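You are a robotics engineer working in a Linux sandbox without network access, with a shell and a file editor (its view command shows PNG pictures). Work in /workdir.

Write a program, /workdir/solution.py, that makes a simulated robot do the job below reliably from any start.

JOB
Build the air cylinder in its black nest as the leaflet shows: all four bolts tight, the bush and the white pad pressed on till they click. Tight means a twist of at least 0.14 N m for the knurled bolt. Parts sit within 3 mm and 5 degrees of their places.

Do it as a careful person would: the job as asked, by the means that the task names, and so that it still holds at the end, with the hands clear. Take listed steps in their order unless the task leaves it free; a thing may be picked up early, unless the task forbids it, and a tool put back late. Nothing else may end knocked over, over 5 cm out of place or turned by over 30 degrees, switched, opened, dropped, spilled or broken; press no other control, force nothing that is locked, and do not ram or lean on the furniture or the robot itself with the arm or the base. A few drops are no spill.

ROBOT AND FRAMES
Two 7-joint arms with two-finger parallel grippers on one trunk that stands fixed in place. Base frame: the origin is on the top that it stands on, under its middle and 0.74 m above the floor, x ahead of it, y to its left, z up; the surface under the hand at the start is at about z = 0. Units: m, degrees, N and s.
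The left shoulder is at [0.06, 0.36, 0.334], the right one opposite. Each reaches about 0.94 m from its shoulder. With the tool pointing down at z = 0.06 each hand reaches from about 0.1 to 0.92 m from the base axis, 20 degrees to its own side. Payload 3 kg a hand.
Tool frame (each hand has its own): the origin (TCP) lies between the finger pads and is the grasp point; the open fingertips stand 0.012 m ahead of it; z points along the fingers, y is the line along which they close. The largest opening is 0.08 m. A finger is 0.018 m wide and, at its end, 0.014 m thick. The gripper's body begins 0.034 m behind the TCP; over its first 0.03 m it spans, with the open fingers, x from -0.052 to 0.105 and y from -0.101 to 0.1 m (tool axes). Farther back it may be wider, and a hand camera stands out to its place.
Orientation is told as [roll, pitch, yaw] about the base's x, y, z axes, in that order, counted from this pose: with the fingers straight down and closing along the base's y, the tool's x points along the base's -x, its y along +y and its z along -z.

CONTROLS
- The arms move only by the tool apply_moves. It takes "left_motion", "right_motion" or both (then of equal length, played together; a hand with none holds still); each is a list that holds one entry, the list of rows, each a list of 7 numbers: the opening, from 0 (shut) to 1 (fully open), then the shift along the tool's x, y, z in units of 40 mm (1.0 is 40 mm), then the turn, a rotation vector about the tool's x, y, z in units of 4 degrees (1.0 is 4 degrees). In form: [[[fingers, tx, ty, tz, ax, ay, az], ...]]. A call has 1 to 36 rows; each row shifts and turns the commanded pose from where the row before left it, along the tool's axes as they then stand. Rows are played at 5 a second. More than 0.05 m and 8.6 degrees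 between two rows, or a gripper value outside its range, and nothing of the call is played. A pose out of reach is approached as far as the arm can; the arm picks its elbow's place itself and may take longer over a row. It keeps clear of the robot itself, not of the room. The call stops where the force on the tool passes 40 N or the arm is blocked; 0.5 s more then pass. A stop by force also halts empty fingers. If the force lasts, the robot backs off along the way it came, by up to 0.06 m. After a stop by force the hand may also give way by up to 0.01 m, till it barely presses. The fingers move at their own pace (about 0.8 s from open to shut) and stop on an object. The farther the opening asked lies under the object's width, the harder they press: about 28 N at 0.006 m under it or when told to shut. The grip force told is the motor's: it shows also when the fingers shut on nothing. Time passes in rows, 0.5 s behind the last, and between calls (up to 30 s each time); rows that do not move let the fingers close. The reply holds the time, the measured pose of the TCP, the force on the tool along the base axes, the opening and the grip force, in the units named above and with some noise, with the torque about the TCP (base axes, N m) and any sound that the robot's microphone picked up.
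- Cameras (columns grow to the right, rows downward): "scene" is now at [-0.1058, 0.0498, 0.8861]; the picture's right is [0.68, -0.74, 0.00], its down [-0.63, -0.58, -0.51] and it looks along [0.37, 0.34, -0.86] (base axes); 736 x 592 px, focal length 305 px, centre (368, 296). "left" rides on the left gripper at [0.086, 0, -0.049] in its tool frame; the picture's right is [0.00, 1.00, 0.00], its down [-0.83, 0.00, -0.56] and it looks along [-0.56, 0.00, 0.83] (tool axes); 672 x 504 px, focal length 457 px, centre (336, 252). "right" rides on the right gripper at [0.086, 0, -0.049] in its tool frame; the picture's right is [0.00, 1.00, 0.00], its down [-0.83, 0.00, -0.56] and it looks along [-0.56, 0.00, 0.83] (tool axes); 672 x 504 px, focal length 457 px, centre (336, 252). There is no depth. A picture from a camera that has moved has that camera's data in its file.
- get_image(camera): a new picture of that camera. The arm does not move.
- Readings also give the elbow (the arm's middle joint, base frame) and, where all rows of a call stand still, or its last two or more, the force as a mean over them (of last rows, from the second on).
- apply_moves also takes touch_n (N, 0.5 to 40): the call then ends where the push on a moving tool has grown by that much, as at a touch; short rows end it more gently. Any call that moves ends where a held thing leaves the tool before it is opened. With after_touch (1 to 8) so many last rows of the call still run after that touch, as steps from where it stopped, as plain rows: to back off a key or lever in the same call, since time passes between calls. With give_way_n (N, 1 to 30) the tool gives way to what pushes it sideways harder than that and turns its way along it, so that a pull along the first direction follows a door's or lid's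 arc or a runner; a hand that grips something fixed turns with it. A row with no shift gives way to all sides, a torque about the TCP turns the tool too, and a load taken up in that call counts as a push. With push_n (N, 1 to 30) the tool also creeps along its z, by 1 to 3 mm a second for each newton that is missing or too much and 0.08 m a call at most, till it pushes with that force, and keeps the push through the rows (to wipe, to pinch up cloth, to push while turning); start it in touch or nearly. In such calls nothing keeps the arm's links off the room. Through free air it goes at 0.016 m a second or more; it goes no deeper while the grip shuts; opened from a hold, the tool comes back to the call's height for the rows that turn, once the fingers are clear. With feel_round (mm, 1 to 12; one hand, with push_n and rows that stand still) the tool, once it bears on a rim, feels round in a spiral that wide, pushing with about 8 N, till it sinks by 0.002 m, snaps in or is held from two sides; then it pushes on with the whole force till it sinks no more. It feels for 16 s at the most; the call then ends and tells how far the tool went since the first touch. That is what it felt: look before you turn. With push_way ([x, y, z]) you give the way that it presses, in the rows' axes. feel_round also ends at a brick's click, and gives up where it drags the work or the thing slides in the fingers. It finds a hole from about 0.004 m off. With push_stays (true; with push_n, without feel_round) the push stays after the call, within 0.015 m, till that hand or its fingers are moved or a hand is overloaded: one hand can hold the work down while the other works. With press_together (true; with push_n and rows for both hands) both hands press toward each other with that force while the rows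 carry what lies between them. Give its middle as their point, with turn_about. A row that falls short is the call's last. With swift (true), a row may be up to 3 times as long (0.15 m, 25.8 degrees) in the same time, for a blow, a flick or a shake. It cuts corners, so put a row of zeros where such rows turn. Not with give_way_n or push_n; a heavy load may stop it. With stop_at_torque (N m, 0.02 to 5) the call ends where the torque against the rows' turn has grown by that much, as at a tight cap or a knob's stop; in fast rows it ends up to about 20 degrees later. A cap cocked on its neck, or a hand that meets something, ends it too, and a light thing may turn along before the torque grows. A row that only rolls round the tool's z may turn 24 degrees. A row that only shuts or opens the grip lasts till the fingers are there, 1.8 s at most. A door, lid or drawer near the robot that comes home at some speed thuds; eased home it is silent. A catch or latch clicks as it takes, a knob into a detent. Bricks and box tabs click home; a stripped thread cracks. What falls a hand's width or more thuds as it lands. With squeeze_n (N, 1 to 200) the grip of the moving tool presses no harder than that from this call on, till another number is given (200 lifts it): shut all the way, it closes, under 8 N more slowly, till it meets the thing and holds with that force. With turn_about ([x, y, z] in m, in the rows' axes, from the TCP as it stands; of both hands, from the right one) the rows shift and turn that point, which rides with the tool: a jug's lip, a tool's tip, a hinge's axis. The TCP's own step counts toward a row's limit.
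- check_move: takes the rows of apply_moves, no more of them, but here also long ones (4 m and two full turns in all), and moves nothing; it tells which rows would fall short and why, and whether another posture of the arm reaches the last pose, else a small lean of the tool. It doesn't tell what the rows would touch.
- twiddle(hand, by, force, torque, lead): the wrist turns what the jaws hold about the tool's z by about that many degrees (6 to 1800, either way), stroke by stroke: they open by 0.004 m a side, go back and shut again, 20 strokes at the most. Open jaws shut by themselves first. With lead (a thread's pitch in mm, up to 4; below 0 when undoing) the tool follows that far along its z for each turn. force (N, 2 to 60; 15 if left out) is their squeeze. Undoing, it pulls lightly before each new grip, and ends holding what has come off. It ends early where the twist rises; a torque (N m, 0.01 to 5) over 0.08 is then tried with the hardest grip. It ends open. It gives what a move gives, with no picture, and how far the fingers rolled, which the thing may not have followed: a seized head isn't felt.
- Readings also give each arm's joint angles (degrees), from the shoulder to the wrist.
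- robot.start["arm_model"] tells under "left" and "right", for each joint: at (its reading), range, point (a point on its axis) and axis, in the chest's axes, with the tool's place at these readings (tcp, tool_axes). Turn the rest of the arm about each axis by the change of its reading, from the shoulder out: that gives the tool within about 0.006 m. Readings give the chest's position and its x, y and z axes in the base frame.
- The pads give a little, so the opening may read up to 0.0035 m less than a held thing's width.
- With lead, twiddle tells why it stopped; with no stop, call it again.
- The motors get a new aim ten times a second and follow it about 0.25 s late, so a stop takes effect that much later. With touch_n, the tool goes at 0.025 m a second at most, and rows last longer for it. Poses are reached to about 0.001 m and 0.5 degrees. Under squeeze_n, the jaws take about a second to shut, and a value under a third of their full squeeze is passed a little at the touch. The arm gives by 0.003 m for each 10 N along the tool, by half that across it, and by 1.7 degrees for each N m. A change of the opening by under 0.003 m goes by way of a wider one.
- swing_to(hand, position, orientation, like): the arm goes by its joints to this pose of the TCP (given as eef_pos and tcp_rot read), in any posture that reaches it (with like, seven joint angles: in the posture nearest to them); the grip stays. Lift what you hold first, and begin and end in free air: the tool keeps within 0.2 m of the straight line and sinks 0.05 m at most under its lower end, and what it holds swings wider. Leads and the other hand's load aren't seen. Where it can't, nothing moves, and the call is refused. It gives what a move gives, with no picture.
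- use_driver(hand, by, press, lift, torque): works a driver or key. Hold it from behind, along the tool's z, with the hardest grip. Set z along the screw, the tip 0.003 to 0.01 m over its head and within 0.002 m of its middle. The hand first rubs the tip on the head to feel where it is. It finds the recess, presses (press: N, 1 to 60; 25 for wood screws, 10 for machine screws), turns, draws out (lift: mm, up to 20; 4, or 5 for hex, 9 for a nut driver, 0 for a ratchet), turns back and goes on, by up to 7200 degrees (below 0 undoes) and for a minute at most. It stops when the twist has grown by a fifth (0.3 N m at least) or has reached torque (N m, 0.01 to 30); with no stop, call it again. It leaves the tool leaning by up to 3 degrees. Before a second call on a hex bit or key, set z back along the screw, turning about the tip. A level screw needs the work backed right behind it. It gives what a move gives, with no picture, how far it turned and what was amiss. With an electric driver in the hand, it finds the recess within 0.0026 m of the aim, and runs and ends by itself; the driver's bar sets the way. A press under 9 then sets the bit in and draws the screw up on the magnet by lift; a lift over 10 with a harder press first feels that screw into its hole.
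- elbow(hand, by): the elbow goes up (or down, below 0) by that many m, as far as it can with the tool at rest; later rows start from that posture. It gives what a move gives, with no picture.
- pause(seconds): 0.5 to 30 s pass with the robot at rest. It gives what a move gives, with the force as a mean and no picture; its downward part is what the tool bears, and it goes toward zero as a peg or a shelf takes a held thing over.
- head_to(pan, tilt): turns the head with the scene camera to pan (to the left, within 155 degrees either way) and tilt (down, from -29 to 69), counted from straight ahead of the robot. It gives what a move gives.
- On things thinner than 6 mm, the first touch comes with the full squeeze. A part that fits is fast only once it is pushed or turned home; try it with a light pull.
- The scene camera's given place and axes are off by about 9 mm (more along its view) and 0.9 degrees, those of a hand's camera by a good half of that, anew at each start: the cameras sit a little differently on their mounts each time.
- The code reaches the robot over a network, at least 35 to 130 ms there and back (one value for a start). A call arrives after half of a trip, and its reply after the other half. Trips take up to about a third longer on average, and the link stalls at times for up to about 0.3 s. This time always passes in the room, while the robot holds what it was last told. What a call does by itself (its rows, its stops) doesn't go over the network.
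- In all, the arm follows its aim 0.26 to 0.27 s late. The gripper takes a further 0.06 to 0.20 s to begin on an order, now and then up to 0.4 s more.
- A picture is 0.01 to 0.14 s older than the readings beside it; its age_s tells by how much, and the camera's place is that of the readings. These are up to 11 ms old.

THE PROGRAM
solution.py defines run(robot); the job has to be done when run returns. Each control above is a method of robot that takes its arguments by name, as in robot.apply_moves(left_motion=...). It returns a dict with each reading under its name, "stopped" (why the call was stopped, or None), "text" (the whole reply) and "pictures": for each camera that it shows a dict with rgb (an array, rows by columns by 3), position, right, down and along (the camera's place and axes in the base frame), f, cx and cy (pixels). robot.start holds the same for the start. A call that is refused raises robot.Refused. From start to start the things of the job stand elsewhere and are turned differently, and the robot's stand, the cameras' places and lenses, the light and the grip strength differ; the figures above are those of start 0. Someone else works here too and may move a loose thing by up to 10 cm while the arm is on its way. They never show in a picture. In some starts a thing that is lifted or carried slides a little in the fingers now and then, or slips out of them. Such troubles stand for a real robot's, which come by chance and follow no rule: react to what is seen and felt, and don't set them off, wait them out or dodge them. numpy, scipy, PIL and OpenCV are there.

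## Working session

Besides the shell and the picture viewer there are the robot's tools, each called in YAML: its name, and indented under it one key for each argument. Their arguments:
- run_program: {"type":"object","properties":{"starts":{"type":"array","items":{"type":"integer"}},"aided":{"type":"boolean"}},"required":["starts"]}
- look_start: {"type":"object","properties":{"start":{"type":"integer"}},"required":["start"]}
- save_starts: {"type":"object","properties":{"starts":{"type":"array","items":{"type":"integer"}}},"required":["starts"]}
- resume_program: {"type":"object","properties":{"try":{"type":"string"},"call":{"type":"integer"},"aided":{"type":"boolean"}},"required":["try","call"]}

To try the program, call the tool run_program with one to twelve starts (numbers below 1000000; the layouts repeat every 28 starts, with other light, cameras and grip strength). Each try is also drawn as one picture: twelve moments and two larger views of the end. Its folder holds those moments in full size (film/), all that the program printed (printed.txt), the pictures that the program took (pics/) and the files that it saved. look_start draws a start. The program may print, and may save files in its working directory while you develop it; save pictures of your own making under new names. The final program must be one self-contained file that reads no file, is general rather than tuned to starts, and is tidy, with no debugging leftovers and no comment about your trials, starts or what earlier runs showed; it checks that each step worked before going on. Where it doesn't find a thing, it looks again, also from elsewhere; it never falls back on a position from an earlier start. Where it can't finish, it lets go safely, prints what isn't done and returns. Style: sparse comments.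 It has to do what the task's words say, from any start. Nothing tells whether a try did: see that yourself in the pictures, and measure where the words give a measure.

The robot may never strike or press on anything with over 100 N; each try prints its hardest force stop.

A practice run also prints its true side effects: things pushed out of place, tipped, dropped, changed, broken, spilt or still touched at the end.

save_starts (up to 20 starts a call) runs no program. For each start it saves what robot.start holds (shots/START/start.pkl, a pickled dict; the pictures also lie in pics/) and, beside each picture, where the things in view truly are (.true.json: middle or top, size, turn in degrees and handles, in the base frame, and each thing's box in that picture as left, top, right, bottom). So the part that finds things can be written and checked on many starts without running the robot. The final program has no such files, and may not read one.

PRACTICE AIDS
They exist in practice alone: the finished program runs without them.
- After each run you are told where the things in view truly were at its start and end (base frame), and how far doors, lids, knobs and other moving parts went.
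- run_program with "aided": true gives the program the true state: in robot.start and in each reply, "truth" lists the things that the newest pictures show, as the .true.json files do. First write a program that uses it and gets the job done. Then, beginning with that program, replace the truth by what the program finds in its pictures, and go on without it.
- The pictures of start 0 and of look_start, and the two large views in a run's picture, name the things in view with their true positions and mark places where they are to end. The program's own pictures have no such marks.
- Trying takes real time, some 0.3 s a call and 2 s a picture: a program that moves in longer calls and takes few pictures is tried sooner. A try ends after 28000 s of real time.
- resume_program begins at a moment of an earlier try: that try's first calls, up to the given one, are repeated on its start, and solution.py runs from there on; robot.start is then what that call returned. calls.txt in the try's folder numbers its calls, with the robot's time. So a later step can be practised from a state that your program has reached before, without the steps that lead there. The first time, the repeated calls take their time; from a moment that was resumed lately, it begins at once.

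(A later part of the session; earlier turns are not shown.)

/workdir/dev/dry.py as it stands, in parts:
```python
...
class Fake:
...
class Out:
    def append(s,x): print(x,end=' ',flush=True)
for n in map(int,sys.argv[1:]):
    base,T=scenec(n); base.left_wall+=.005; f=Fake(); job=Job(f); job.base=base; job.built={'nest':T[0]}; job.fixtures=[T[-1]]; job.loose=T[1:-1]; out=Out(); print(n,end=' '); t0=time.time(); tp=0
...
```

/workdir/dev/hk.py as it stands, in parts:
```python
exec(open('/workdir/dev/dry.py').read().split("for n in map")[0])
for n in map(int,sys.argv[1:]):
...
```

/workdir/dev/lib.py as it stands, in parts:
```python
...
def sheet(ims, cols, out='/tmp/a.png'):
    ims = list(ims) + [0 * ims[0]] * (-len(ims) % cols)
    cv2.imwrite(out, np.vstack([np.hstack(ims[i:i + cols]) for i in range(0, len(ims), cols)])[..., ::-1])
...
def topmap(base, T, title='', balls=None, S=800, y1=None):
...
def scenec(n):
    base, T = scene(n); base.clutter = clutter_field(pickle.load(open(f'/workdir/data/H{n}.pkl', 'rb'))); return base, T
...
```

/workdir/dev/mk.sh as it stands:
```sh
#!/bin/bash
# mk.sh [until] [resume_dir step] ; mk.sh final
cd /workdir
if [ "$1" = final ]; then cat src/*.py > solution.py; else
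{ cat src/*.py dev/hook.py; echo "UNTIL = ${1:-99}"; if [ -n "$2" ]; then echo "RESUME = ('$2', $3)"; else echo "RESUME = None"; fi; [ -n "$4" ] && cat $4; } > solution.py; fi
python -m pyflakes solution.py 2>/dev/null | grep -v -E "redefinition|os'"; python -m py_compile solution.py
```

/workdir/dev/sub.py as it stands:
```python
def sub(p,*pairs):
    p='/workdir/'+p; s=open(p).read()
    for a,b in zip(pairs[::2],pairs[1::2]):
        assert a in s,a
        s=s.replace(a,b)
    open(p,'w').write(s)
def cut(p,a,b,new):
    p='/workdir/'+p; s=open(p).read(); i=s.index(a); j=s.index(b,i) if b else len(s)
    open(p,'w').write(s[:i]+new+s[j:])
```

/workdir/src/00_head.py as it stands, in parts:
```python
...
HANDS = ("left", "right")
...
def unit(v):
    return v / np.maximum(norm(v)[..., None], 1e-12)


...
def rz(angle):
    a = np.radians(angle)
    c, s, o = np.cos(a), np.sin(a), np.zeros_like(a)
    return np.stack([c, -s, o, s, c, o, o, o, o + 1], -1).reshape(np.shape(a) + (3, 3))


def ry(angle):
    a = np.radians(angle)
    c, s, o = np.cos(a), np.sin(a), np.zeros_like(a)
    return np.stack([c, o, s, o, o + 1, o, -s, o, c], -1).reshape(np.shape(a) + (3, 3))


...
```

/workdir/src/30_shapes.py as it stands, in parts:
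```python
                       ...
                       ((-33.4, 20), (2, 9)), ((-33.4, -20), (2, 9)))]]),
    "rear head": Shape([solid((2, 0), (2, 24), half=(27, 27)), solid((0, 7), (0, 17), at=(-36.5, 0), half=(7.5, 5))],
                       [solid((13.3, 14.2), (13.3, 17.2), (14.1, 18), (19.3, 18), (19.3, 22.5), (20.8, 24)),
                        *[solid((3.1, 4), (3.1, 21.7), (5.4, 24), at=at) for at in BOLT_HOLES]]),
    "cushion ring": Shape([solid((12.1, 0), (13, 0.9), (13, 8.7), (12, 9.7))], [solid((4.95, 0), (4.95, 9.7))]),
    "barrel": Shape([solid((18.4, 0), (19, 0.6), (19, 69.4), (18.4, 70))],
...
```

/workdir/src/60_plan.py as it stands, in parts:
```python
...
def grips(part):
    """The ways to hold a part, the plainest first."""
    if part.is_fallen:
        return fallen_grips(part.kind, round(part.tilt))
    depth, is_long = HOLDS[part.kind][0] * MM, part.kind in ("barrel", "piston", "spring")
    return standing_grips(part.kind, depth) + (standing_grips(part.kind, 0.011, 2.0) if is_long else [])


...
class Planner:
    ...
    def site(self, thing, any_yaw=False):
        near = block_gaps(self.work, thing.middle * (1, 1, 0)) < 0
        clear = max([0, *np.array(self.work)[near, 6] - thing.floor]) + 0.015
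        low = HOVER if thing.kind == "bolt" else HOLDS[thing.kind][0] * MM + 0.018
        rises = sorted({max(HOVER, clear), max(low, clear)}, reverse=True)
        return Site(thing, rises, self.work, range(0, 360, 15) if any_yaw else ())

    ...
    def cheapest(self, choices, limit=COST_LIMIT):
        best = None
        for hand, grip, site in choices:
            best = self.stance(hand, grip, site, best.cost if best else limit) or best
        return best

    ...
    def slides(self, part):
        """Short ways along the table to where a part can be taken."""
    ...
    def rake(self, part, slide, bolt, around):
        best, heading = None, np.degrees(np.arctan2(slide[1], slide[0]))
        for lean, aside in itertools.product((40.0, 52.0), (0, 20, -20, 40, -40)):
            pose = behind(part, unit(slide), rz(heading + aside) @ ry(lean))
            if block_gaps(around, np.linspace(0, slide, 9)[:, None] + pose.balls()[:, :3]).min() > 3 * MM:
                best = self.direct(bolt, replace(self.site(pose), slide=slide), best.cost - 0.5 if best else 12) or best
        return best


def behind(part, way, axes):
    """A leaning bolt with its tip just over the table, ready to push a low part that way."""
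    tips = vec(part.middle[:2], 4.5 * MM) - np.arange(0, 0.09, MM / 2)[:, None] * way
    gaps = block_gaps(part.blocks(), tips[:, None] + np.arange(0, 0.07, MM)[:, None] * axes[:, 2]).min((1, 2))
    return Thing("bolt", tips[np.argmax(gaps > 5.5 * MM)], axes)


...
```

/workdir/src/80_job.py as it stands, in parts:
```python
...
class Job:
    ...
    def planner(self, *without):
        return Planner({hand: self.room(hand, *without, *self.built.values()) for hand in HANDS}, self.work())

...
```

```bash
cd /workdir && cat /tmp/h1.txt; cat > /tmp/t.py <<'EOF'
exec(open('/workdir/dev/dry.py').read().split("for n in map")[0])
ims=[]
for n in (8,10,11,16):
    base,T=scenec(n); ims.append(topmap(base,T,n))
sheet(ims,2)
n=8
base,T=scenec(n); base.left_wall+=.005; f=Fake(); job=Job(f); job.base=base; job.built={'nest':T[0]}; job.fixtures=[T[-1]]; job.loose=T[1:-1]
part=[p for p in job.loose if p.kind=='cushion ring'][0]; print(base.left_wall)
ways=job.planner(part); bolt=[p for p in job.loose if p.kind=='bolt'][0]
for slide in itertools.islice(ways.slides(part),8):
    heading=np.degrees(np.arctan2(slide[1],slide[0])); out=[]
    for lean,aside in itertools.product((40.,52.,62.),(0,20,-20,-40)):
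        pose=behind(part,unit(slide),rz(heading+aside)@ry(lean)); site=replace(ways.site(pose),slide=slide)
        st=ways.cheapest(itertools.product(['left'],grips(bolt),[site]),15)
        out.append(f'{lean:.0f}/{heading+aside:.0f}:'+(f'{st.cost:.1f}' if st else '-'))
    print(slide*1000,*out,flush=True)
EOF
timeout 400 python /tmp/t.py
```

```text
8 cushion ring [141.02 498.43   0.  ] (needs room) None 71
0.5460000000000002
[ 93.97 -34.2    0.  ] 40/-20:- 40/0:- 40/-40:- 40/-60:- 52/-20:- 52/0:- 52/-40:- 52/-60:- 62/-20:- 62/0:- 62/-40:- 62/-60:-
[ 76.6  -64.28   0.  ] 40/-40:- 40/-20:- 40/-60:- 40/-80:- 52/-40:- 52/-20:- 52/-60:- 52/-80:- 62/-40:- 62/-20:- 62/-60:- 62/-80:-
[100.  -0.   0.] 40/0:- 40/20:- 40/-20:- 40/-40:- 52/0:- 52/20:- 52/-20:- 52/-40:- 62/0:- 62/20:- 62/-20:- 62/-40:-
[ 50.  -86.6   0. ] 40/-60:- 40/-40:- 40/-80:- 40/-100:- 52/-60:- 52/-40:- 52/-80:- 52/-100:- 62/-60:- 62/-40:- 62/-80:- 62/-100:-
```

View /tmp/a.png

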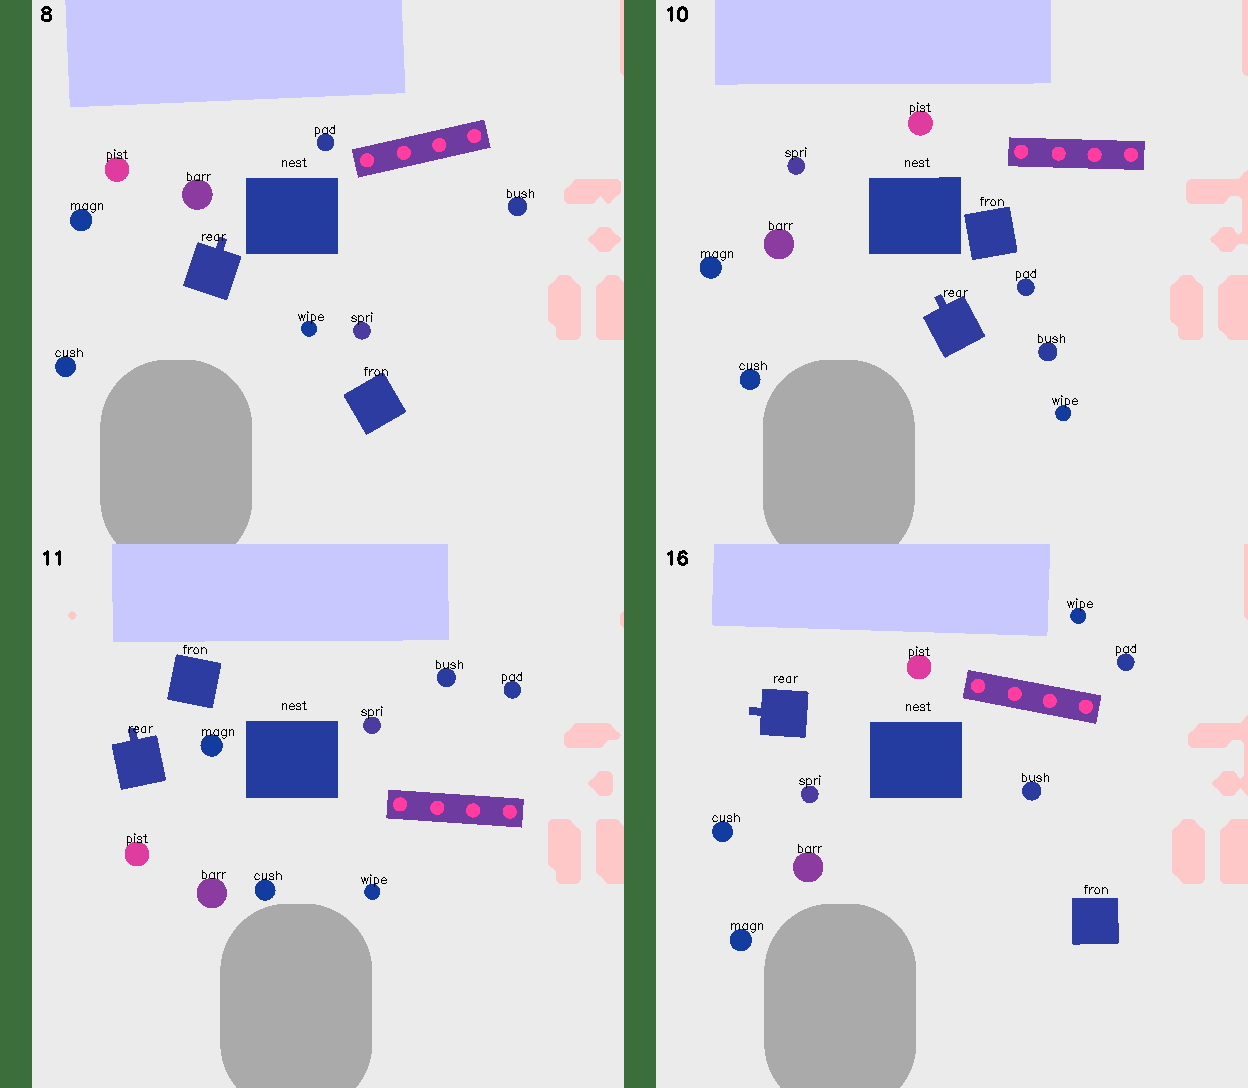

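```bash
cd /workdir && cat /tmp/h1.txt; cat > /tmp/t.py <<'EOF'
exec(open('/workdir/dev/dry.py').read().split("for n in map")[0])
n=int(sys.argv[1])
base,T=scenec(n); base.left_wall+=.005; f=Fake(); job=Job(f); job.base=base; job.built={'nest':T[0]}; job.fixtures=[T[-1]]; job.loose=[t for t in T[1:-1] if t.kind!='rear head']
part=[p for p in job.loose if p.kind=='cushion ring'][0]; print(base.left_wall)
ways=job.planner(part); bolt=[p for p in job.loose if p.kind=='bolt'][0]
for slide in itertools.islice(ways.slides(part),4):
  for roll in (0,40,-40,80,-80):
    heading=np.degrees(np.arctan2(slide[1],slide[0])); out=[]; t0=time.time()
    for lean,aside in itertools.product((40.,52.),(0,20,-20,40,-40)):
        pose=behind(part,unit(slide),rz(heading+aside)@ry(lean)@rz(roll)); site=replace(ways.site(pose),slide=slide)
        st=ways.cheapest(itertools.product(HANDS,grips(bolt),[site]),15)
        out.append(f'{lean:.0f}/{heading+aside:.0f}:'+(f'{st.hand[0]}{st.cost:.1f}' if st else '-'))
    print(slide*1000,roll,*out,round(time.time()-t0),flush=True)
EOF
export OMP_NUM_THREADS=1; (timeout 400 python /tmp/t.py 10 > /tmp/h2.txt &) ; timeout 400 python /tmp/t.py 8; cat /tmp/h2.txt
```

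```text
8 cushion ring [141.02 498.43   0.  ] (needs room) None 71
10 cushion ring [124.93 470.73   0.  ]  ((array([ 76.6 , -64.28,   0.  ]), np.float64(40.0), 0, array([108.07, 484.88,   4.5 ]), array([-21., -14.,  -3., 165., -20.,  79., -11.])), 'left', np.float64(4.6)) 27
0.5460000000000002
[ 93.97 -34.2    0.  ] 0 40/-20:- 40/0:- 40/-40:- 40/20:- 40/-60:- 52/-20:- 52/0:- 52/-40:- 52/20:- 52/-60:- 1
[ 93.97 -34.2    0.  ] 40 40/-20:- 40/0:- 40/-40:r2.1 40/20:- 40/-60:- 52/-20:- 52/0:- 52/-40:- 52/20:- 52/-60:- 1
[ 93.97 -34.2    0.  ] -40 40/-20:- 40/0:- 40/-40:- 40/20:- 40/-60:- 52/-20:- 52/0:- 52/-40:- 52/20:- 52/-60:- 1
[ 93.97 -34.2    0.  ] 80 40/-20:- 40/0:- 40/-40:- 40/20:- 40/-60:- 52/-20:l8.4 52/0:- 52/-40:- 52/20:- 52/-60:- 1
[ 93.97 -34.2    0.  ] -80 40/-20:- 40/0:- 40/-40:- 40/20:- 40/-60:- 52/-20:- 52/0:- 52/-40:- 52/20:- 52/-60:- 1
[ 76.6  -64.28   0.  ] 0 40/-40:- 40/-20:- 40/-60:- 40/0:- 40/-80:- 52/-40:- 52/-20:- 52/-60:- 52/0:- 52/-80:- 1
[ 76.6  -64.28   0.  ] 40 40/-40:- 40/-20:- 40/-60:- 40/0:- 40/-80:- 52/-40:- 52/-20:- 52/-60:- 52/0:- 52/-80:- 1
[ 76.6  -64.28   0.  ] -40 40/-40:- 40/-20:- 40/-60:- 40/0:- 40/-80:- 52/-40:- 52/-20:- 52/-60:- 52/0:- 52/-80:- 1
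[ 76.6  -64.28   0.  ] 80 40/-40:- 40/-20:- 40/-60:- 40/0:- 40/-80:- 52/-40:- 52/-20:- 52/-60:- 52/0:- 52/-80:- 1
[ 76.6  -64.28   0.  ] -80 40/-40:- 40/-20:- 40/-60:- 40/0:- 40/-80:- 52/-40:- 52/-20:- 52/-60:- 52/0:- 52/-80:- 1
[100.  -0.   0.] 0 40/0:- 40/20:- 40/-20:- 40/40:- 40/-40:- 52/0:- 52/20:- 52/-20:- 52/40:- 52/-40:- 1
[100.  -0.   0.] 40 40/0:- 40/20:- 40/-20:- 40/40:- 40/-40:r2.2 52/0:- 52/20:- 52/-20:- 52/40:- 52/-40:- 1
[100.  -0.   0.] -40 40/0:- 40/20:- 40/-20:- 40/40:- 40/-40:- 52/0:- 52/20:- 52/-20:- 52/40:- 52/-40:- 1
[100.  -0.   0.] 80 40/0:- 40/20:- 40/-20:- 40/40:- 40/-40:- 52/0:- 52/20:- 52/-20:- 52/40:- 52/-40:- 1
[100.  -0.   0.] -80 40/0:- 40/20:- 40/-20:- 40/40:- 40/-40:r5.0 52/0:- 52/20:- 52/-20:- 52/40:- 52/-40:- 1
[ 50.  -86.6   0. ] 0 40/-60:- 40/-40:- 40/-80:- 40/-20:- 40/-100:- 52/-60:- 52/-40:- 52/-80:- 52/-20:- 52/-100:- 1
[ 50.  -86.6   0. ] 40 40/-60:- 40/-40:- 40/-80:- 40/-20:- 40/-100:- 52/-60:- 52/-40:r3.6 52/-80:- 52/-20:- 52/-100:- 1
[ 50.  -86.6   0. ] -40 40/-60:- 40/-40:- 40/-80:- 40/-20:l5.8 40/-100:- 52/-60:- 52/-40:- 52/-80:- 52/-20:- 52/-100:- 1
[ 50.  -86.6   0. ] 80 40/-60:l4.9 40/-40:- 40/-80:- 40/-20:- 40/-100:- 52/-60:- 52/-40:- 52/-80:- 52/-20:- 52/-100:- 1
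[ 50.  -86.6   0. ] -80 40/-60:r2.6 40/-40:- 40/-80:- 40/-20:- 40/-100:- 52/-60:r3.1 52/-40:- 52/-80:- 52/-20:- 52/-100:- 1
0.5940000000000002
[76.6  64.28  0.  ] 0 40/40:- 40/60:- 40/20:- 40/80:- 40/0:- 52/40:- 52/60:- 52/20:- 52/80:- 52/0:- 1
[76.6  64.28  0.  ] 40 40/40:- 40/60:- 40/20:- 40/80:- 40/0:- 52/40:- 52/60:- 52/20:- 52/80:- 52/0:- 1
[76.6  64.28  0.  ] -40 40/40:- 40/60:- 40/20:- 40/80:- 40/0:- 52/40:- 52/60:- 52/20:- 52/80:- 52/0:- 1
[76.6  64.28  0.  ] 80 40/40:- 40/60:- 40/20:- 40/80:- 40/0:- 52/40:- 52/60:- 52/20:- 52/80:- 52/0:- 1
[76.6  64.28  0.  ] -80 40/40:- 40/60:- 40/20:- 40/80:- 40/0:- 52/40:- 52/60:- 52/20:- 52/80:- 52/0:- 1
[ 76.6  -64.28   0.  ] 0 40/-40:- 40/-20:l6.0 40/-60:- 40/0:l3.8 40/-80:- 52/-40:- 52/-20:- 52/-60:- 52/0:- 52/-80:- 1
[ 76.6  -64.28   0.  ] 40 40/-40:r2.5 40/-20:l4.9 40/-60:- 40/0:l7.3 40/-80:- 52/-40:- 52/-20:- 52/-60:- 52/0:- 52/-80:- 1
[ 76.6  -64.28   0.  ] -40 40/-40:- 40/-20:- 40/-60:- 40/0:l4.9 40/-80:- 52/-40:- 52/-20:- 52/-60:- 52/0:- 52/-80:- 1
[ 76.6  -64.28   0.  ] 80 40/-40:l5.1 40/-20:- 40/-60:- 40/0:- 40/-80:- 52/-40:- 52/-20:- 52/-60:- 52/0:- 52/-80:- 1
[ 76.6  -64.28   0.  ] -80 40/-40:- 40/-20:- 40/-60:- 40/0:- 40/-80:- 52/-40:r3.8 52/-20:- 52/-60:- 52/0:- 52/-80:- 1
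```

```bash
cd /workdir && cat > /tmp/e.py <<'EOF'
exec(open('/workdir/dev/sub.py').read())
sub('src/60_plan.py','''        for lean, aside in itertools.product((40.0, 52.0), (0, 20, -20, 40, -40)):
            pose = behind(part, unit(slide), rz(heading + aside) @ ry(lean))
''','''        for roll, lean, aside in itertools.product((0, 40, -40, 80, -80), (40.0, 52.0), (0, 20, -20, 40, -40)):
            pose = behind(part, unit(slide), rz(heading + aside) @ ry(lean) @ rz(roll))
''',"best.cost - 0.5 if best else 12","best.cost - 1 if best else 12")
EOF
python /tmp/e.py; export OMP_NUM_THREADS=1; (timeout 550 python dev/dry.py 8 11 > /tmp/h1.txt 2>&1 &); timeout 550 python dev/dry.py 10 16 13 > /tmp/h2.txt 2>&1; sleep 20; cat /tmp/h1.txt /tmp/h2.txt
```

```text
8 r24:3/2(8,1) HOOK-cushion ring[ 93.97 -34.2    0.  ]r1/2 [cush l-6:6/1(22,25)] r:0/0(7,0) r:0/0(3,0) r-24:1/1(5,0) l36:3/1(11,28) r:0/1(5,0) r30:2/2(9,0) r6:1/1(7,0) r:0/0(4,0) r:0/0(4,0) r:0/0(4,0) r:0/0(7,0) r:0/0(4,0) r12:1/1(5,0) swings 193 cpu 85 10
11 l18:4/3(16,73) HOOK-cushion ring[ 56.38 -20.52   0.  ]r0/0 r-6:4/1(4,1) l42:8/2(10,1) l36:2/1(5,0) l-24:2/2(4,0) r:0/1(4,0) l30:2/2(7,1) r:0/0(5,0) r-6:1/1(8,0) r:0/1(7,0) r:0/0(6,0) r-6:1/1(7,0) r-24:4/1(9,0) r:0/0(8,0) swings 210 cpu 95 8
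10 r:1/2(7,0) HOOK-cushion ring[ 76.6  -64.28   0.  ]r1/3 [cush r-18:5/1(9,0)] r:0/0(10,0) r-18:1/1(4,0) r:0/0(3,0) l-18:4/2(11,0) r18:1/1(8,0) r12:1/2(5,0) r:1/0(8,0) r:0/0(6,0) r:0/0(4,0) r:0/0(4,0) r:0/0(7,0) r:1/0(8,1) r:0/0(6,0) swings 168 cpu 101 6
16 l18:3/2(6,0) [cush l-6:7/1(16,35)] r:0/0(10,0) r-30:3/1(5,0) r:0/0(8,0) HOOK-magnet ring[100.  -0.   0.]l1/2 l42:5/2(14,25) r-12:1/1(5,0) r30:2/2(7,0) r:0/0(5,0) r:0/0(7,0) r:0/0(6,0) r:0/0(3,0) r:0/0(6,0) l30:3/1(9,0) r:0/0(7,0) swings 229 cpu 121 10
13 r24:2/1(3,0) r-6:2/0(4,0) l24:1/1(4,0) r-18:1/1(5,1) HOOK-magnet ring[60. -0.  0.]l1/1 l-12:5/4(14,23) l60:3/2(6,0) r12:1/2(5,0) r6:1/1(8,0) r:0/0(6,0) r:0/0(7,0) r:0/0(3,0) r:0/0(7,0) r:0/0(10,0) r:1/0(5,0) swings 178 cpu 111 6
```

```bash
cd /workdir && cat > dev/modes.py <<'EOF'
SEED = 2
FASTEN = ()
MODES = {10: {'bolt 1':'level', 'pad':'level'}, 11: {'spring':'tilted', 'bush':'level'}, 12: {'piston':'level', 'wiper ring': 'work'},
 13: {'rear head':'tilted', 'bolt 2':'work'}, 9: {'barrel':'tilted','front head':'level'}, 16: {'cushion ring':'work', 'bolt 4': 'mid'},
 7: {'magnet ring':'work','bush':'work'}, 19: {'spring':'work', 'front head':'mid'}, 3: {'piston':'mid','pad':'work'}}
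EOF
dev/mk.sh 99 "" 0 dev/e11.py; python -c "
import solution"
```

```text
(no output)
```

run_program:
  starts: [176,192,177,178,179,180,181,182,184,175,187,171]
  aided: true

```text
start 176: the program ran to its end; ended at 1218 s after 882 calls; force stops 0; side effects: none; picture: runs/027_start176/film.png
truly, at the start (base frame, m): rear head middle [0.268, 0.312, 0.012], turned 72.0 degrees; cylinder barrel middle [0.356, 0.334, 0.035], turned 64.0 degrees; piston middle [0.388, 0.434, 0.056], turned 70.0 degrees; magnet ring middle [0.324, 0.478, 0.005], turned 142.0 degrees; return spring middle [0.186, 0.128, 0.02], turned -78.0 degrees; front head middle [0.095, 0.112, 0.011], turned -150.0 degrees; wiper ring middle [0.189, 0.194, 0.005], turned 72.0 degrees; guide bush middle [0.342, -0.067, 0.011], turned 174.0 degrees; clamp pad middle [0.422, 0.173, 0.011], turned 143.0 degrees; knurled bolt middle [0.399, 0.12, 0.067], turned 102.0 degrees; knurled bolt middle [0.408, 0.075, 0.067], turned 102.0 degrees; knurled bolt middle [0.418, 0.031, 0.067], turned 102.0 degrees; knurled bolt middle [0.429, -0.013, 0.067], turned 102.0 degrees; leaflet middle [0.574, 0.287, 0.133], turned -88.0 degrees; bolt block middle [0.413, 0.053, 0.028], turned -78.0 degrees
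truly, at the end (base frame, m): rear head middle [0.322, 0.215, 0.02], turned -90.0 degrees; cylinder barrel middle [0.33, 0.215, 0.061], turned 78.0 degrees; piston middle [0.33, 0.215, 0.088], turned 55.0 degrees; magnet ring middle [0.331, 0.215, 0.051], turned 144.0 degrees; front head middle [0.33, 0.215, 0.101], turned -90.0 degrees; wiper ring middle [0.33, 0.215, 0.126], turned 35.0 degrees; clamp pad middle [0.33, 0.215, 0.143], turned -150.0 degrees; knurled bolt middle [0.308, 0.237, 0.085], turned 114.0 degrees; knurled bolt middle [0.308, 0.194, 0.085], turned 94.0 degrees; knurled bolt middle [0.351, 0.194, 0.085], turned 148.0 degrees; knurled bolt middle [0.351, 0.237, 0.085], turned 88.0 degrees
the bolt has left the fingers
the magnet ring has left the fingers
the magnet ring has left the fingers
the wiper ring has slid in the fingers

start 192: the program did not end by itself; ended at 799 s after 570 calls; force stops 0; side effects: none; picture: runs/027_start192/film.png
truly, at the start (base frame, m): rear head middle [0.214, 0.321, 0.012], turned -176.0 degrees; cushion ring middle [0.248, 0.183, 0.005], turned -3.0 degrees; piston middle [0.351, 0.578, 0.056], turned 174.0 degrees; front head middle [0.356, 0.483, 0.011], turned 8.0 degrees; clamp pad middle [0.457, 0.414, 0.011], turned 38.0 degrees; knurled bolt middle [0.378, 0.229, 0.067], turned 106.0 degrees; knurled bolt middle [0.39, 0.185, 0.067], turned 106.0 degrees; knurled bolt middle [0.403, 0.142, 0.067], turned 106.0 degrees; knurled bolt middle [0.417, 0.099, 0.067], turned 106.0 degrees; leaflet middle [0.584, -0.31, 0.133], turned -90.0 degrees; leaflet middle [0.594, 0.405, 0.133], turned -90.0 degrees; thumb nut middle [0.355, -0.398, 0.01], turned 90.0 degrees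; bolt block middle [0.397, 0.164, 0.028], turned -74.0 degrees; thumb nut middle [0.355, -0.46, 0.01], turned 90.0 degrees; clamp collar middle [0.29, -0.397, 0.005], turned 90.0 degrees; clamp collar middle [0.29, -0.449, 0.005], turned 90.0 degrees
truly, at the end (base frame, m): rear head middle [0.323, 0.365, 0.02], turned -90.0 degrees; cylinder barrel middle [0.33, 0.365, 0.061], turned 166.0 degrees; front head middle [0.331, 0.365, 0.101], turned 0.0 degrees; wiper ring middle [0.237, 0.404, 0.005], turned 118.0 degrees; guide bush middle [0.331, 0.365, 0.111], turned -37.0 degrees; clamp pad middle [0.457, 0.414, 0.011], turned 38.0 degrees; knurled bolt middle [0.378, 0.23, 0.067], turned 106.0 degrees; knurled bolt middle [0.309, 0.344, 0.085], turned -149.0 degrees; knurled bolt middle [0.435, 0.287, 0.006], turned 173.0 degrees; knurled bolt middle [0.352, 0.386, 0.085], turned 99.0 degrees; bolt block middle [0.397, 0.164, 0.028], turned -74.0 degrees; spark guard middle [0.36, -0.007, 0.029], turned -86.0 degrees; leaflet middle [0.594, 0.405, 0.133], turned -90.0 degrees; end stop middle [0.3, -0.025, 0.018], turned 90.0 degrees; probe cradle middle [0.215, 0.024, 0.012], turned -87.0 degrees; probe cradle middle [0.215, -0.036, 0.012], turned -92.0 degrees
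the bolt has left the fingers

start 177: the program ran to its end; ended at 1191 s after 914 calls; force stops 1, the hardest at 40 N; side effects: none; picture: runs/027_start177/film.png
truly, at the start (base frame, m): rear head middle [0.29, 0.391, 0.012], turned -115.0 degrees; cushion ring middle [0.234, 0.228, 0.005], turned 32.0 degrees; cylinder barrel middle [0.279, 0.15, 0.035], turned 96.0 degrees; piston middle [0.428, 0.217, 0.056], turned -28.0 degrees; magnet ring middle [0.462, 0.292, 0.005], turned -173.0 degrees; front head middle [0.088, 0.222, 0.011], turned -13.0 degrees; wiper ring middle [0.441, 0.352, 0.005], turned -144.0 degrees; guide bush middle [0.161, 0.045, 0.011], turned 82.0 degrees; clamp pad middle [0.209, 0.103, 0.011], turned -103.0 degrees; knurled bolt middle [0.41, 0.156, 0.067], turned 86.0 degrees; knurled bolt middle [0.406, 0.11, 0.067], turned 86.0 degrees; knurled bolt middle [0.403, 0.066, 0.067], turned 86.0 degrees; knurled bolt middle [0.402, 0.02, 0.067], turned 86.0 degrees; bolt block middle [0.405, 0.088, 0.028], turned -94.0 degrees; leaflet middle [0.594, 0.305, 0.133], turned -90.0 degrees; spark guard middle [0.36, -0.107, 0.029], turned -86.0 degrees
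truly, at the end (base frame, m): rear head middle [0.322, 0.265, 0.02], turned -90.0 degrees; cylinder barrel middle [0.329, 0.265, 0.061], turned -112.0 degrees; piston middle [0.329, 0.265, 0.088], turned -20.0 degrees; return spring middle [0.329, 0.265, 0.075], turned 84.0 degrees; front head middle [0.329, 0.265, 0.101], turned 0.0 degrees; wiper ring middle [0.329, 0.265, 0.126], turned -58.0 degrees; clamp pad middle [0.329, 0.265, 0.143], turned -88.0 degrees; knurled bolt middle [0.308, 0.244, 0.085], turned 48.0 degrees; knurled bolt middle [0.351, 0.287, 0.085], turned 56.0 degrees; knurled bolt middle [0.308, 0.287, 0.085], turned 123.0 degrees; knurled bolt middle [0.351, 0.244, 0.085], turned 124.0 degrees
the cushion ring has left the fingers
the cushion ring is no longer where it was
test drop barrel
the piston has left the fingers
the piston has left the fingers
test drop front head
the right arm cannot get where it should

start 178: the program did not end by itself; ended at 207 s after 144 calls; force stops 0; side effects: none; picture: runs/027_start178/film.png
truly, at the start (base frame, m): rear head middle [0.197, 0.219, 0.012], turned 118.0 degrees; cylinder barrel middle [0.294, 0.435, 0.035], turned -91.0 degrees; piston middle [0.445, 0.258, 0.056], turned 46.0 degrees; return spring middle [0.392, 0.413, 0.02], turned -155.0 degrees; front head middle [0.308, 0.17, 0.011], turned 100.0 degrees; wiper ring middle [0.083, 0.08, 0.005], turned 38.0 degrees; guide bush middle [0.159, 0.099, 0.011], turned -163.0 degrees; clamp pad middle [0.24, 0.126, 0.011], turned -27.0 degrees; knurled bolt middle [0.409, 0.131, 0.067], turned 88.0 degrees; knurled bolt middle [0.407, 0.085, 0.067], turned 88.0 degrees; knurled bolt middle [0.406,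 0.04, 0.067], turned 88.0 degrees; knurled bolt middle [0.405, -0.005, 0.067], turned 88.0 degrees; bolt block middle [0.407, 0.063, 0.028], turned -92.0 degrees; leaflet middle [0.594, 0.305, 0.133], turned -90.0 degrees; spark guard middle [0.36, -0.107, 0.029], turned -86.0 degrees
truly, at the end (base frame, m): rear head middle [0.322, 0.265, 0.02], turned -90.0 degrees; cylinder barrel middle [0.294, 0.435, 0.035], turned -91.0 degrees; piston middle [0.445, 0.258, 0.056], turned 46.0 degrees; magnet ring middle [0.265, 0.52, 0.005], turned -52.0 degrees; return spring middle [0.392, 0.413, 0.02], turned -155.0 degrees; front head middle [0.308, 0.17, 0.011], turned 100.0 degrees; wiper ring middle [0.083, 0.08, 0.005], turned 38.0 degrees; guide bush middle [0.159, 0.099, 0.011], turned -163.0 degrees; clamp pad middle [0.24, 0.126, 0.011], turned -27.0 degrees; knurled bolt middle [0.409, 0.131, 0.067], turned 81.0 degrees; knurled bolt middle [0.407, 0.085, 0.067], turned 88.0 degrees; knurled bolt middle [0.406, 0.04, 0.067], turned 88.0 degrees; knurled bolt middle [0.405, -0.005, 0.067], turned 88.0 degrees; bolt block middle [0.407, 0.063, 0.028], turned -92.0 degrees; leaflet middle [0.594, 0.305, 0.133], turned -90.0 degrees; spark guard middle [0.36, -0.107, 0.029], turned -86.0 degrees
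the bolt has left the fingers

start 179: the program ran to its end; ended at 1129 s after 795 calls; force stops 0; side effects: none; picture: runs/027_start179/film.png
truly, at the start (base frame, m): rear head middle [0.334, 0.558, 0.012], turned 102.0 degrees; magnet ring middle [0.347, 0.466, 0.005], turned -10.0 degrees; return spring middle [0.373, 0.265, 0.02], turned -52.0 degrees; front head middle [0.427, 0.487, 0.011], turned -101.0 degrees; wiper ring middle [0.164, 0.265, 0.005], turned -148.0 degrees; guide bush middle [0.432, 0.172, 0.011], turned -97.0 degrees; clamp pad middle [0.417, 0.09, 0.011], turned 15.0 degrees; knurled bolt middle [0.273, 0.229, 0.067], turned 86.0 degrees; knurled bolt middle [0.269, 0.183, 0.067], turned 86.0 degrees; knurled bolt middle [0.266, 0.139, 0.067], turned 86.0 degrees; knurled bolt middle [0.264, 0.093, 0.067], turned 86.0 degrees; leaflet middle [0.577, 0.38, 0.133], turned -90.0 degrees; spark guard middle [0.36, -0.007, 0.029], turned -86.0 degrees; end stop middle [0.3, -0.025, 0.018], turned 90.0 degrees; leaflet middle [0.584, -0.31, 0.133], turned -90.0 degrees; bolt block middle [0.268, 0.161, 0.028], turned -94.0 degrees
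truly, at the end (base frame, m): rear head middle [0.322, 0.365, 0.02], turned -91.0 degrees; cylinder barrel middle [0.33, 0.365, 0.061], turned 38.0 degrees; piston middle [0.33, 0.365, 0.088], turned -107.0 degrees; return spring middle [0.33, 0.365, 0.075], turned -50.0 degrees; front head middle [0.33, 0.365, 0.101], turned 89.0 degrees; wiper ring middle [0.33, 0.365, 0.126], turned -165.0 degrees; guide bush middle [0.33, 0.365, 0.111], turned -83.0 degrees; clamp pad middle [0.33, 0.365, 0.143], turned -91.0 degrees; knurled bolt middle [0.351, 0.343, 0.085], turned 73.0 degrees; knurled bolt middle [0.352, 0.386, 0.085], turned -97.0 degrees; knurled bolt middle [0.308, 0.344, 0.085], turned 97.0 degrees; knurled bolt middle [0.309, 0.387, 0.085], turned 122.0 degrees
the cushion ring is not seen in its place

start 180: the program ran to its end; ended at 1263 s after 897 calls; force stops 1, the hardest at 40 N; side effects: none; picture: runs/027_start180/film.png
truly, at the start (base frame, m): rear head middle [0.263, 0.52, 0.012], turned 167.0 degrees; cylinder barrel middle [0.434, 0.371, 0.035], turned -13.0 degrees; piston middle [0.15, 0.21, 0.056], turned 122.0 degrees; magnet ring middle [0.227, 0.355, 0.005], turned 12.0 degrees; return spring middle [0.435, 0.53, 0.02], turned -118.0 degrees; front head middle [0.215, 0.017, 0.011], turned -132.0 degrees; wiper ring middle [0.451, 0.217, 0.005], turned -177.0 degrees; guide bush middle [0.36, 0.38, 0.011], turned 117.0 degrees; clamp pad middle [0.277, 0.172, 0.011], turned 59.0 degrees; knurled bolt middle [0.335, 0.147, 0.067], turned 110.0 degrees; knurled bolt middle [0.35, 0.104, 0.067], turned 110.0 degrees; knurled bolt middle [0.366, 0.061, 0.067], turned 110.0 degrees; knurled bolt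 middle [0.382, 0.019, 0.067], turned 110.0 degrees; leaflet middle [0.593, 0.318, 0.133], turned -91.0 degrees; bolt block middle [0.358, 0.083, 0.028], turned -70.0 degrees; spark guard middle [0.36, -0.107, 0.029], turned -86.0 degrees
truly, at the end (base frame, m): rear head middle [0.322, 0.265, 0.02], turned -90.0 degrees; cushion ring middle [0.169, 0.376, 0.005], turned 73.0 degrees; cylinder barrel middle [0.33, 0.265, 0.061], turned -138.0 degrees; piston middle [0.33, 0.265, 0.082], turned 94.0 degrees; magnet ring middle [0.33, 0.264, 0.045], turned -98.0 degrees; return spring middle [0.33, 0.264, 0.069], turned -11.0 degrees; front head middle [0.33, 0.265, 0.101], turned -180.0 degrees; wiper ring middle [0.327, 0.217, 0.013], turned -175.0 degrees; guide bush middle [0.33, 0.265, 0.111], turned -40.0 degrees; clamp pad middle [0.33, 0.265, 0.137], turned -46.0 degrees; knurled bolt middle [0.352, 0.244, 0.085], turned -149.0 degrees; knurled bolt middle [0.351, 0.287, 0.085], turned 45.0 degrees; knurled bolt middle [0.309, 0.243, 0.085], turned 52.0 degrees; knurled bolt middle [0.308, 0.286, 0.085], turned 157.0 degrees
STEP FAILED cushion ring the cushion ring cannot be brought to its place
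test drop piston
test drop wiper ring
no arm gets at the wiper ring
no arm gets at the wiper ring
no arm gets at the wiper ring
no arm gets at the wiper ring
no arm gets at the wiper ring
STEP FAILED wiper ring no arm gets at the wiper ring
the pad is not seen in its place

start 181: the program ran to its end; ended at 1911 s after 1175 calls; force stops 0; side effects: none; picture: runs/027_start181/film.png
truly, at the start (base frame, m): rear head middle [0.42, 0.372, 0.012], turned -94.0 degrees; cushion ring middle [0.154, 0.228, 0.005], turned -127.0 degrees; cylinder barrel middle [0.32, 0.471, 0.035], turned 124.0 degrees; piston middle [0.243, 0.378, 0.056], turned -177.0 degrees; front head middle [0.284, 0.083, 0.011], turned 133.0 degrees; wiper ring middle [0.196, 0.158, 0.005], turned 173.0 degrees; guide bush middle [0.367, -0.045, 0.011], turned -108.0 degrees; clamp pad middle [0.152, 0.142, 0.011], turned -141.0 degrees; knurled bolt middle [0.382, 0.152, 0.067], turned 112.0 degrees; knurled bolt middle [0.399, 0.109, 0.067], turned 112.0 degrees; knurled bolt middle [0.416, 0.067, 0.067], turned 112.0 degrees; knurled bolt middle [0.434, 0.025, 0.067], turned 112.0 degrees; leaflet middle [0.593, 0.279, 0.133], turned -90.0 degrees; bolt block middle [0.408, 0.088, 0.028], turned -68.0 degrees; spark guard middle [0.36, -0.107, 0.029], turned -86.0 degrees
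truly, at the end (base frame, m): rear head middle [0.322, 0.265, 0.02], turned -90.0 degrees; cylinder barrel middle [0.33, 0.265, 0.061], turned 130.0 degrees; piston middle [0.33, 0.265, 0.088], turned 68.0 degrees; front head middle [0.33, 0.265, 0.101], turned 0.0 degrees; wiper ring middle [0.33, 0.265, 0.126], turned -163.0 degrees; guide bush middle [0.33, 0.265, 0.111], turned -71.0 degrees; clamp pad middle [0.33, 0.265, 0.143], turned -37.0 degrees; knurled bolt middle [0.308, 0.244, 0.085], turned 75.0 degrees; knurled bolt middle [0.351, 0.244, 0.085], turned -165.0 degrees; knurled bolt middle [0.352, 0.287, 0.085], turned 52.0 degrees; knurled bolt middle [0.309, 0.287, 0.085], turned 66.0 degrees
test drop rear head
the rear head is no longer where it was
the rear head is no longer where it was
the rear head is no longer where it was
the rear head is no longer where it was
the barrel is no longer where it was
test drop bolt 2
the bolt 4 is not seen in its place

start 182: the program did not end by itself; ended at 983 s after 672 calls; force stops 0; side effects: none; picture: runs/027_start182/film.png
truly, at the start (base frame, m): rear head middle [0.418, 0.525, 0.012], turned -49.0 degrees; cushion ring middle [0.462, 0.275, 0.005], turned 15.0 degrees; cylinder barrel middle [0.226, 0.11, 0.035], turned 149.0 degrees; piston middle [0.428, 0.423, 0.056], turned -142.0 degrees; magnet ring middle [0.173, 0.336, 0.005], turned 93.0 degrees; return spring middle [0.371, 0.404, 0.02], turned 38.0 degrees; front head middle [0.167, 0.227, 0.011], turned -172.0 degrees; wiper ring middle [0.375, 0.354, 0.005], turned 20.0 degrees; guide bush middle [0.299, 0.393, 0.011], turned 140.0 degrees; clamp pad middle [0.445, -0.042, 0.011], turned 147.0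 degrees; knurled bolt middle [0.45, 0.169, 0.067], turned 81.0 degrees; knurled bolt middle [0.443, 0.124, 0.067], turned 81.0 degrees; knurled bolt middle [0.436, 0.079, 0.067], turned 81.0 degrees; knurled bolt middle [0.43, 0.034, 0.067], turned 81.0 degrees; leaflet middle [0.596, 0.306, 0.133], turned -90.0 degrees; bolt block middle [0.439, 0.101, 0.028], turned -99.0 degrees
truly, at the end (base frame, m): magnet ring middle [0.173, 0.336, 0.005], turned 93.0 degrees; front head middle [0.167, 0.227, 0.011], turned -172.0 degrees; probe cradle middle [0.215, -0.076, 0.012], turned -87.0 degrees; end stop middle [0.3, -0.125, 0.018], turned 90.0 degrees; probe cradle middle [0.215, -0.136, 0.012], turned -92.0 degrees; spark guard middle [0.36, -0.107, 0.029], turned -86.0 degrees; bolt block middle [0.439, 0.103, 0.028], turned -98.0 degrees; short metal probe middle [0.195, -0.335, 0.026], turned -90.0 degrees; small probe rest middle [0.195, -0.335, 0.014], turned -90.0 degrees
the rear head has left the fingers
the piston has left the fingers
the cushion ring does not go in
the bolt has left the fingers

start 184: the program did not end by itself; ended at 931 s after 700 calls; force stops 0; side effects: none; picture: runs/027_start184/film.png
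truly, at the start (base frame, m): rear head middle [0.389, 0.438, 0.012], turned 176.0 degrees; piston middle [0.446, 0.261, 0.056], turned -64.0 degrees; return spring middle [0.287, 0.397, 0.02], turned 100.0 degrees; front head middle [0.128, 0.041, 0.011], turned 1.0 degrees; wiper ring middle [0.51, 0.062, 0.005], turned 11.0 degrees; guide bush middle [0.291, 0.121, 0.011], turned -143.0 degrees; clamp pad middle [0.452, 0.002, 0.011], turned 1.0 degrees; knurled bolt middle [0.422, 0.187, 0.067], turned 79.0 degrees; knurled bolt middle [0.412, 0.142, 0.067], turned 79.0 degrees; knurled bolt middle [0.404, 0.098, 0.067], turned 79.0 degrees; knurled bolt middle [0.396, 0.053, 0.067], turned 79.0 degrees; bolt block middle [0.408, 0.12, 0.028], turned -101.0 degrees; leaflet middle [0.591, 0.307, 0.133], turned -92.0 degrees; spark guard middle [0.36, -0.107, 0.029], turned -86.0 degrees; end stop middle [0.3, -0.125, 0.018], turned 90.0 degrees; probe cradle middle [0.215, -0.076, 0.012], turned -87.0 degrees
truly, at the end (base frame, m): rear head middle [0.322, 0.265, 0.02], turned -91.0 degrees; cylinder barrel middle [0.33, 0.265, 0.061], turned 117.0 degrees; piston middle [0.33, 0.265, 0.088], turned 131.0 degrees; magnet ring middle [0.33, 0.265, 0.051], turned 119.0 degrees; return spring middle [0.33, 0.265, 0.075], turned 136.0 degrees; front head middle [0.33, 0.265, 0.101], turned 90.0 degrees; wiper ring middle [0.51, 0.062, 0.005], turned 11.0 degrees; guide bush middle [0.33, 0.265, 0.111], turned -143.0 degrees; clamp pad middle [0.452, 0.002, 0.011], turned 1.0 degrees; knurled bolt middle [0.351, 0.243, 0.085], turned 124.0 degrees; knurled bolt middle [0.308, 0.244, 0.085], turned 48.0 degrees; knurled bolt middle [0.349, 0.21, 0.058],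 turned 72.0 degrees; knurled bolt middle [0.352, 0.286, 0.085], turned 48.0 degrees; bolt block middle [0.408, 0.12, 0.028], turned -101.0 degrees; leaflet middle [0.591, 0.307, 0.133], turned -92.0 degrees; spark guard middle [0.36, -0.107, 0.029], turned -86.0 degrees
test drop cushion ring
test drop bolt 4

start 175: the program did not end by itself; ended at 1518 s after 935 calls; force stops 1, the hardest at 40 N; side effects: none; picture: runs/027_start175/film.png
truly, at the start (base frame, m): cushion ring middle [0.449, 0.284, 0.005], turned 46.0 degrees; cylinder barrel middle [0.341, 0.606, 0.035], turned -154.0 degrees; piston middle [0.359, 0.703, 0.056], turned 94.0 degrees; return spring middle [0.454, 0.414, 0.02], turned 85.0 degrees; front head middle [0.469, 0.152, 0.011], turned -73.0 degrees; guide bush middle [0.283, 0.302, 0.011], turned 13.0 degrees; clamp pad middle [0.392, 0.435, 0.011], turned 171.0 degrees; knurled bolt middle [0.371, 0.368, 0.067], turned 96.0 degrees; knurled bolt middle [0.375, 0.322, 0.067], turned 96.0 degrees; knurled bolt middle [0.38, 0.278, 0.067], turned 96.0 degrees; knurled bolt middle [0.386, 0.233, 0.067], turned 96.0 degrees; leaflet middle [0.594, 0.505, 0.133], turned -90.0 degrees; spark guard middle [0.36, 0.093, 0.029], turned -86.0 degrees; bolt block middle [0.377, 0.3, 0.028], turned -84.0 degrees; end stop middle [0.3, 0.075, 0.018], turned 90.0 degrees; leaflet middle [0.584, -0.21, 0.133], turned -90.0 degrees
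truly, at the end (base frame, m): rear head middle [0.322, 0.465, 0.02], turned -90.0 degrees; cylinder barrel middle [0.33, 0.465, 0.061], turned -153.0 degrees; piston middle [0.33, 0.465, 0.088], turned 160.0 degrees; front head middle [0.33, 0.465, 0.101], turned -155.0 degrees; guide bush middle [0.471, 0.433, 0.01], turned -153.0 degrees; knurled bolt middle [0.37, 0.367, 0.067], turned 96.0 degrees; knurled bolt middle [0.375, 0.322, 0.067], turned 96.0 degrees; knurled bolt middle [0.38, 0.278, 0.067], turned 96.0 degrees; knurled bolt middle [0.355, 0.485, 0.079], turned -173.0 degrees; probe cradle middle [0.215, 0.064, 0.012], turned -92.0 degrees; probe cradle middle [0.215, 0.124, 0.012], turned -87.0 degrees; end stop middle [0.3, 0.075, 0.018], turned 90.0 degrees; spark guard middle [0.36, 0.093, 0.029], turned -86.0 degrees; short metal probe middle [0.195, -0.135, 0.026], turned -90.0 degrees; small probe rest middle [0.195, -0.135, 0.014], turned -90.0 degrees; bolt block middle [0.377, 0.3, 0.028], turned -84.0 degrees
the magnet ring has left the fingers
test drop bush
STEP FAILED bush the bush cannot be brought to its place
the bolt 1 does not go in

start 187: the program ran to its end; ended at 1410 s after 979 calls; force stops 0; side effects: none; picture: runs/027_start187/film.png
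truly, at the start (base frame, m): rear head middle [0.222, 0.414, 0.012], turned 152.0 degrees; cushion ring middle [0.19, 0.176, 0.005], turned -66.0 degrees; cylinder barrel middle [0.337, 0.358, 0.035], turned 15.0 degrees; piston middle [0.169, 0.257, 0.056], turned -166.0 degrees; magnet ring middle [0.284, 0.513, 0.005], turned 66.0 degrees; return spring middle [0.315, 0.458, 0.02], turned 117.0 degrees; front head middle [0.396, 0.064, 0.011], turned 83.0 degrees; wiper ring middle [0.091, 0.122, 0.005], turned 169.0 degrees; guide bush middle [0.369, 0.209, 0.011], turned 120.0 degrees; clamp pad middle [0.129, 0.182, 0.011], turned -35.0 degrees; knurled bolt middle [0.301, 0.135, 0.067], turned 96.0 degrees; knurled bolt middle [0.306, 0.089, 0.067], turned 96.0 degrees; knurled bolt middle [0.311, 0.044, 0.067], turned 96.0 degrees; knurled bolt middle [0.317, -0.001, 0.067], turned 96.0 degrees; leaflet middle [0.534, -0.41, 0.133], turned -90.0 degrees; leaflet middle [0.529, 0.353, 0.133], turned -92.0 degrees
truly, at the end (base frame, m): 
the rear head has left the fingers
test drop spring
the right arm cannot get where it should
the right arm cannot get where it should
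the right arm cannot get where it should
the right arm cannot get where it should
the right arm cannot get where it should
STEP FAILED spring the right arm cannot get where it should
test drop front head
the bolt does not find its hole
the bolt does not find its hole
STEP FAILED front head the front head cannot be brought to its place
Not done, as the front head cannot be brought to its place: front head, bush, bolt 1, bolt 2, bolt 3, bolt 4, wiper ring, pad

start 171: the program ran to its end; ended at 1813 s after 1140 calls; force stops 0; side effects: none; picture: runs/027_start171/film.png
truly, at the start (base frame, m): rear head middle [0.382, 0.493, 0.012], turned 140.0 degrees; cushion ring middle [0.425, 0.604, 0.005], turned 62.0 degrees; cylinder barrel middle [0.225, 0.644, 0.035], turned 165.0 degrees; magnet ring middle [0.49, 0.607, 0.005], turned -172.0 degrees; return spring middle [0.284, 0.529, 0.02], turned 138.0 degrees; front head middle [0.251, 0.249, 0.011], turned -73.0 degrees; wiper ring middle [0.161, 0.229, 0.005], turned -22.0 degrees; guide bush middle [0.085, 0.228, 0.011], turned -25.0 degrees; clamp pad middle [0.278, 0.139, 0.011], turned -75.0 degrees; knurled bolt middle [0.397, 0.202, 0.067], turned 77.0 degrees; knurled bolt middle [0.386, 0.157, 0.067], turned 77.0 degrees; knurled bolt middle [0.376, 0.113, 0.067], turned 77.0 degrees; knurled bolt middle [0.366, 0.069, 0.067], turned 77.0 degrees; bolt block middle [0.381, 0.135, 0.028], turned -103.0 degrees; spark guard middle [0.36, -0.007, 0.029], turned -86.0 degrees; leaflet middle [0.574, 0.347, 0.133], turned -89.0 degrees
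truly, at the end (base frame, m): rear head middle [0.323, 0.365, 0.02], turned -90.0 degrees; cylinder barrel middle [0.331, 0.365, 0.061], turned -89.0 degrees; piston middle [0.331, 0.365, 0.088], turned -84.0 degrees; front head middle [0.331, 0.365, 0.101], turned -180.0 degrees; wiper ring middle [0.331, 0.365, 0.126], turned -38.0 degrees; guide bush middle [0.331, 0.365, 0.111], turned 42.0 degrees; clamp pad middle [0.328, 0.063, 0.011], turned -149.0 degrees; knurled bolt middle [0.432, 0.629, 0.006], turned -100.0 degrees; knurled bolt middle [0.309, 0.344, 0.085], turned -59.0 degrees; knurled bolt middle [0.352, 0.387, 0.085], turned 92.0 degrees; knurled bolt middle [0.352, 0.344, 0.085], turned 106.0 degrees
test drop piston
the bolt has left the fingers
the bolt has left the fingers
STEP FAILED bolt 4 the bolt 4 cannot be brought to its place
test drop pad
no arm gets at the pad
no arm gets at the pad
no arm gets at the pad
no arm gets at the pad
no arm gets at the pad
STEP FAILED pad no arm gets at the pad
```

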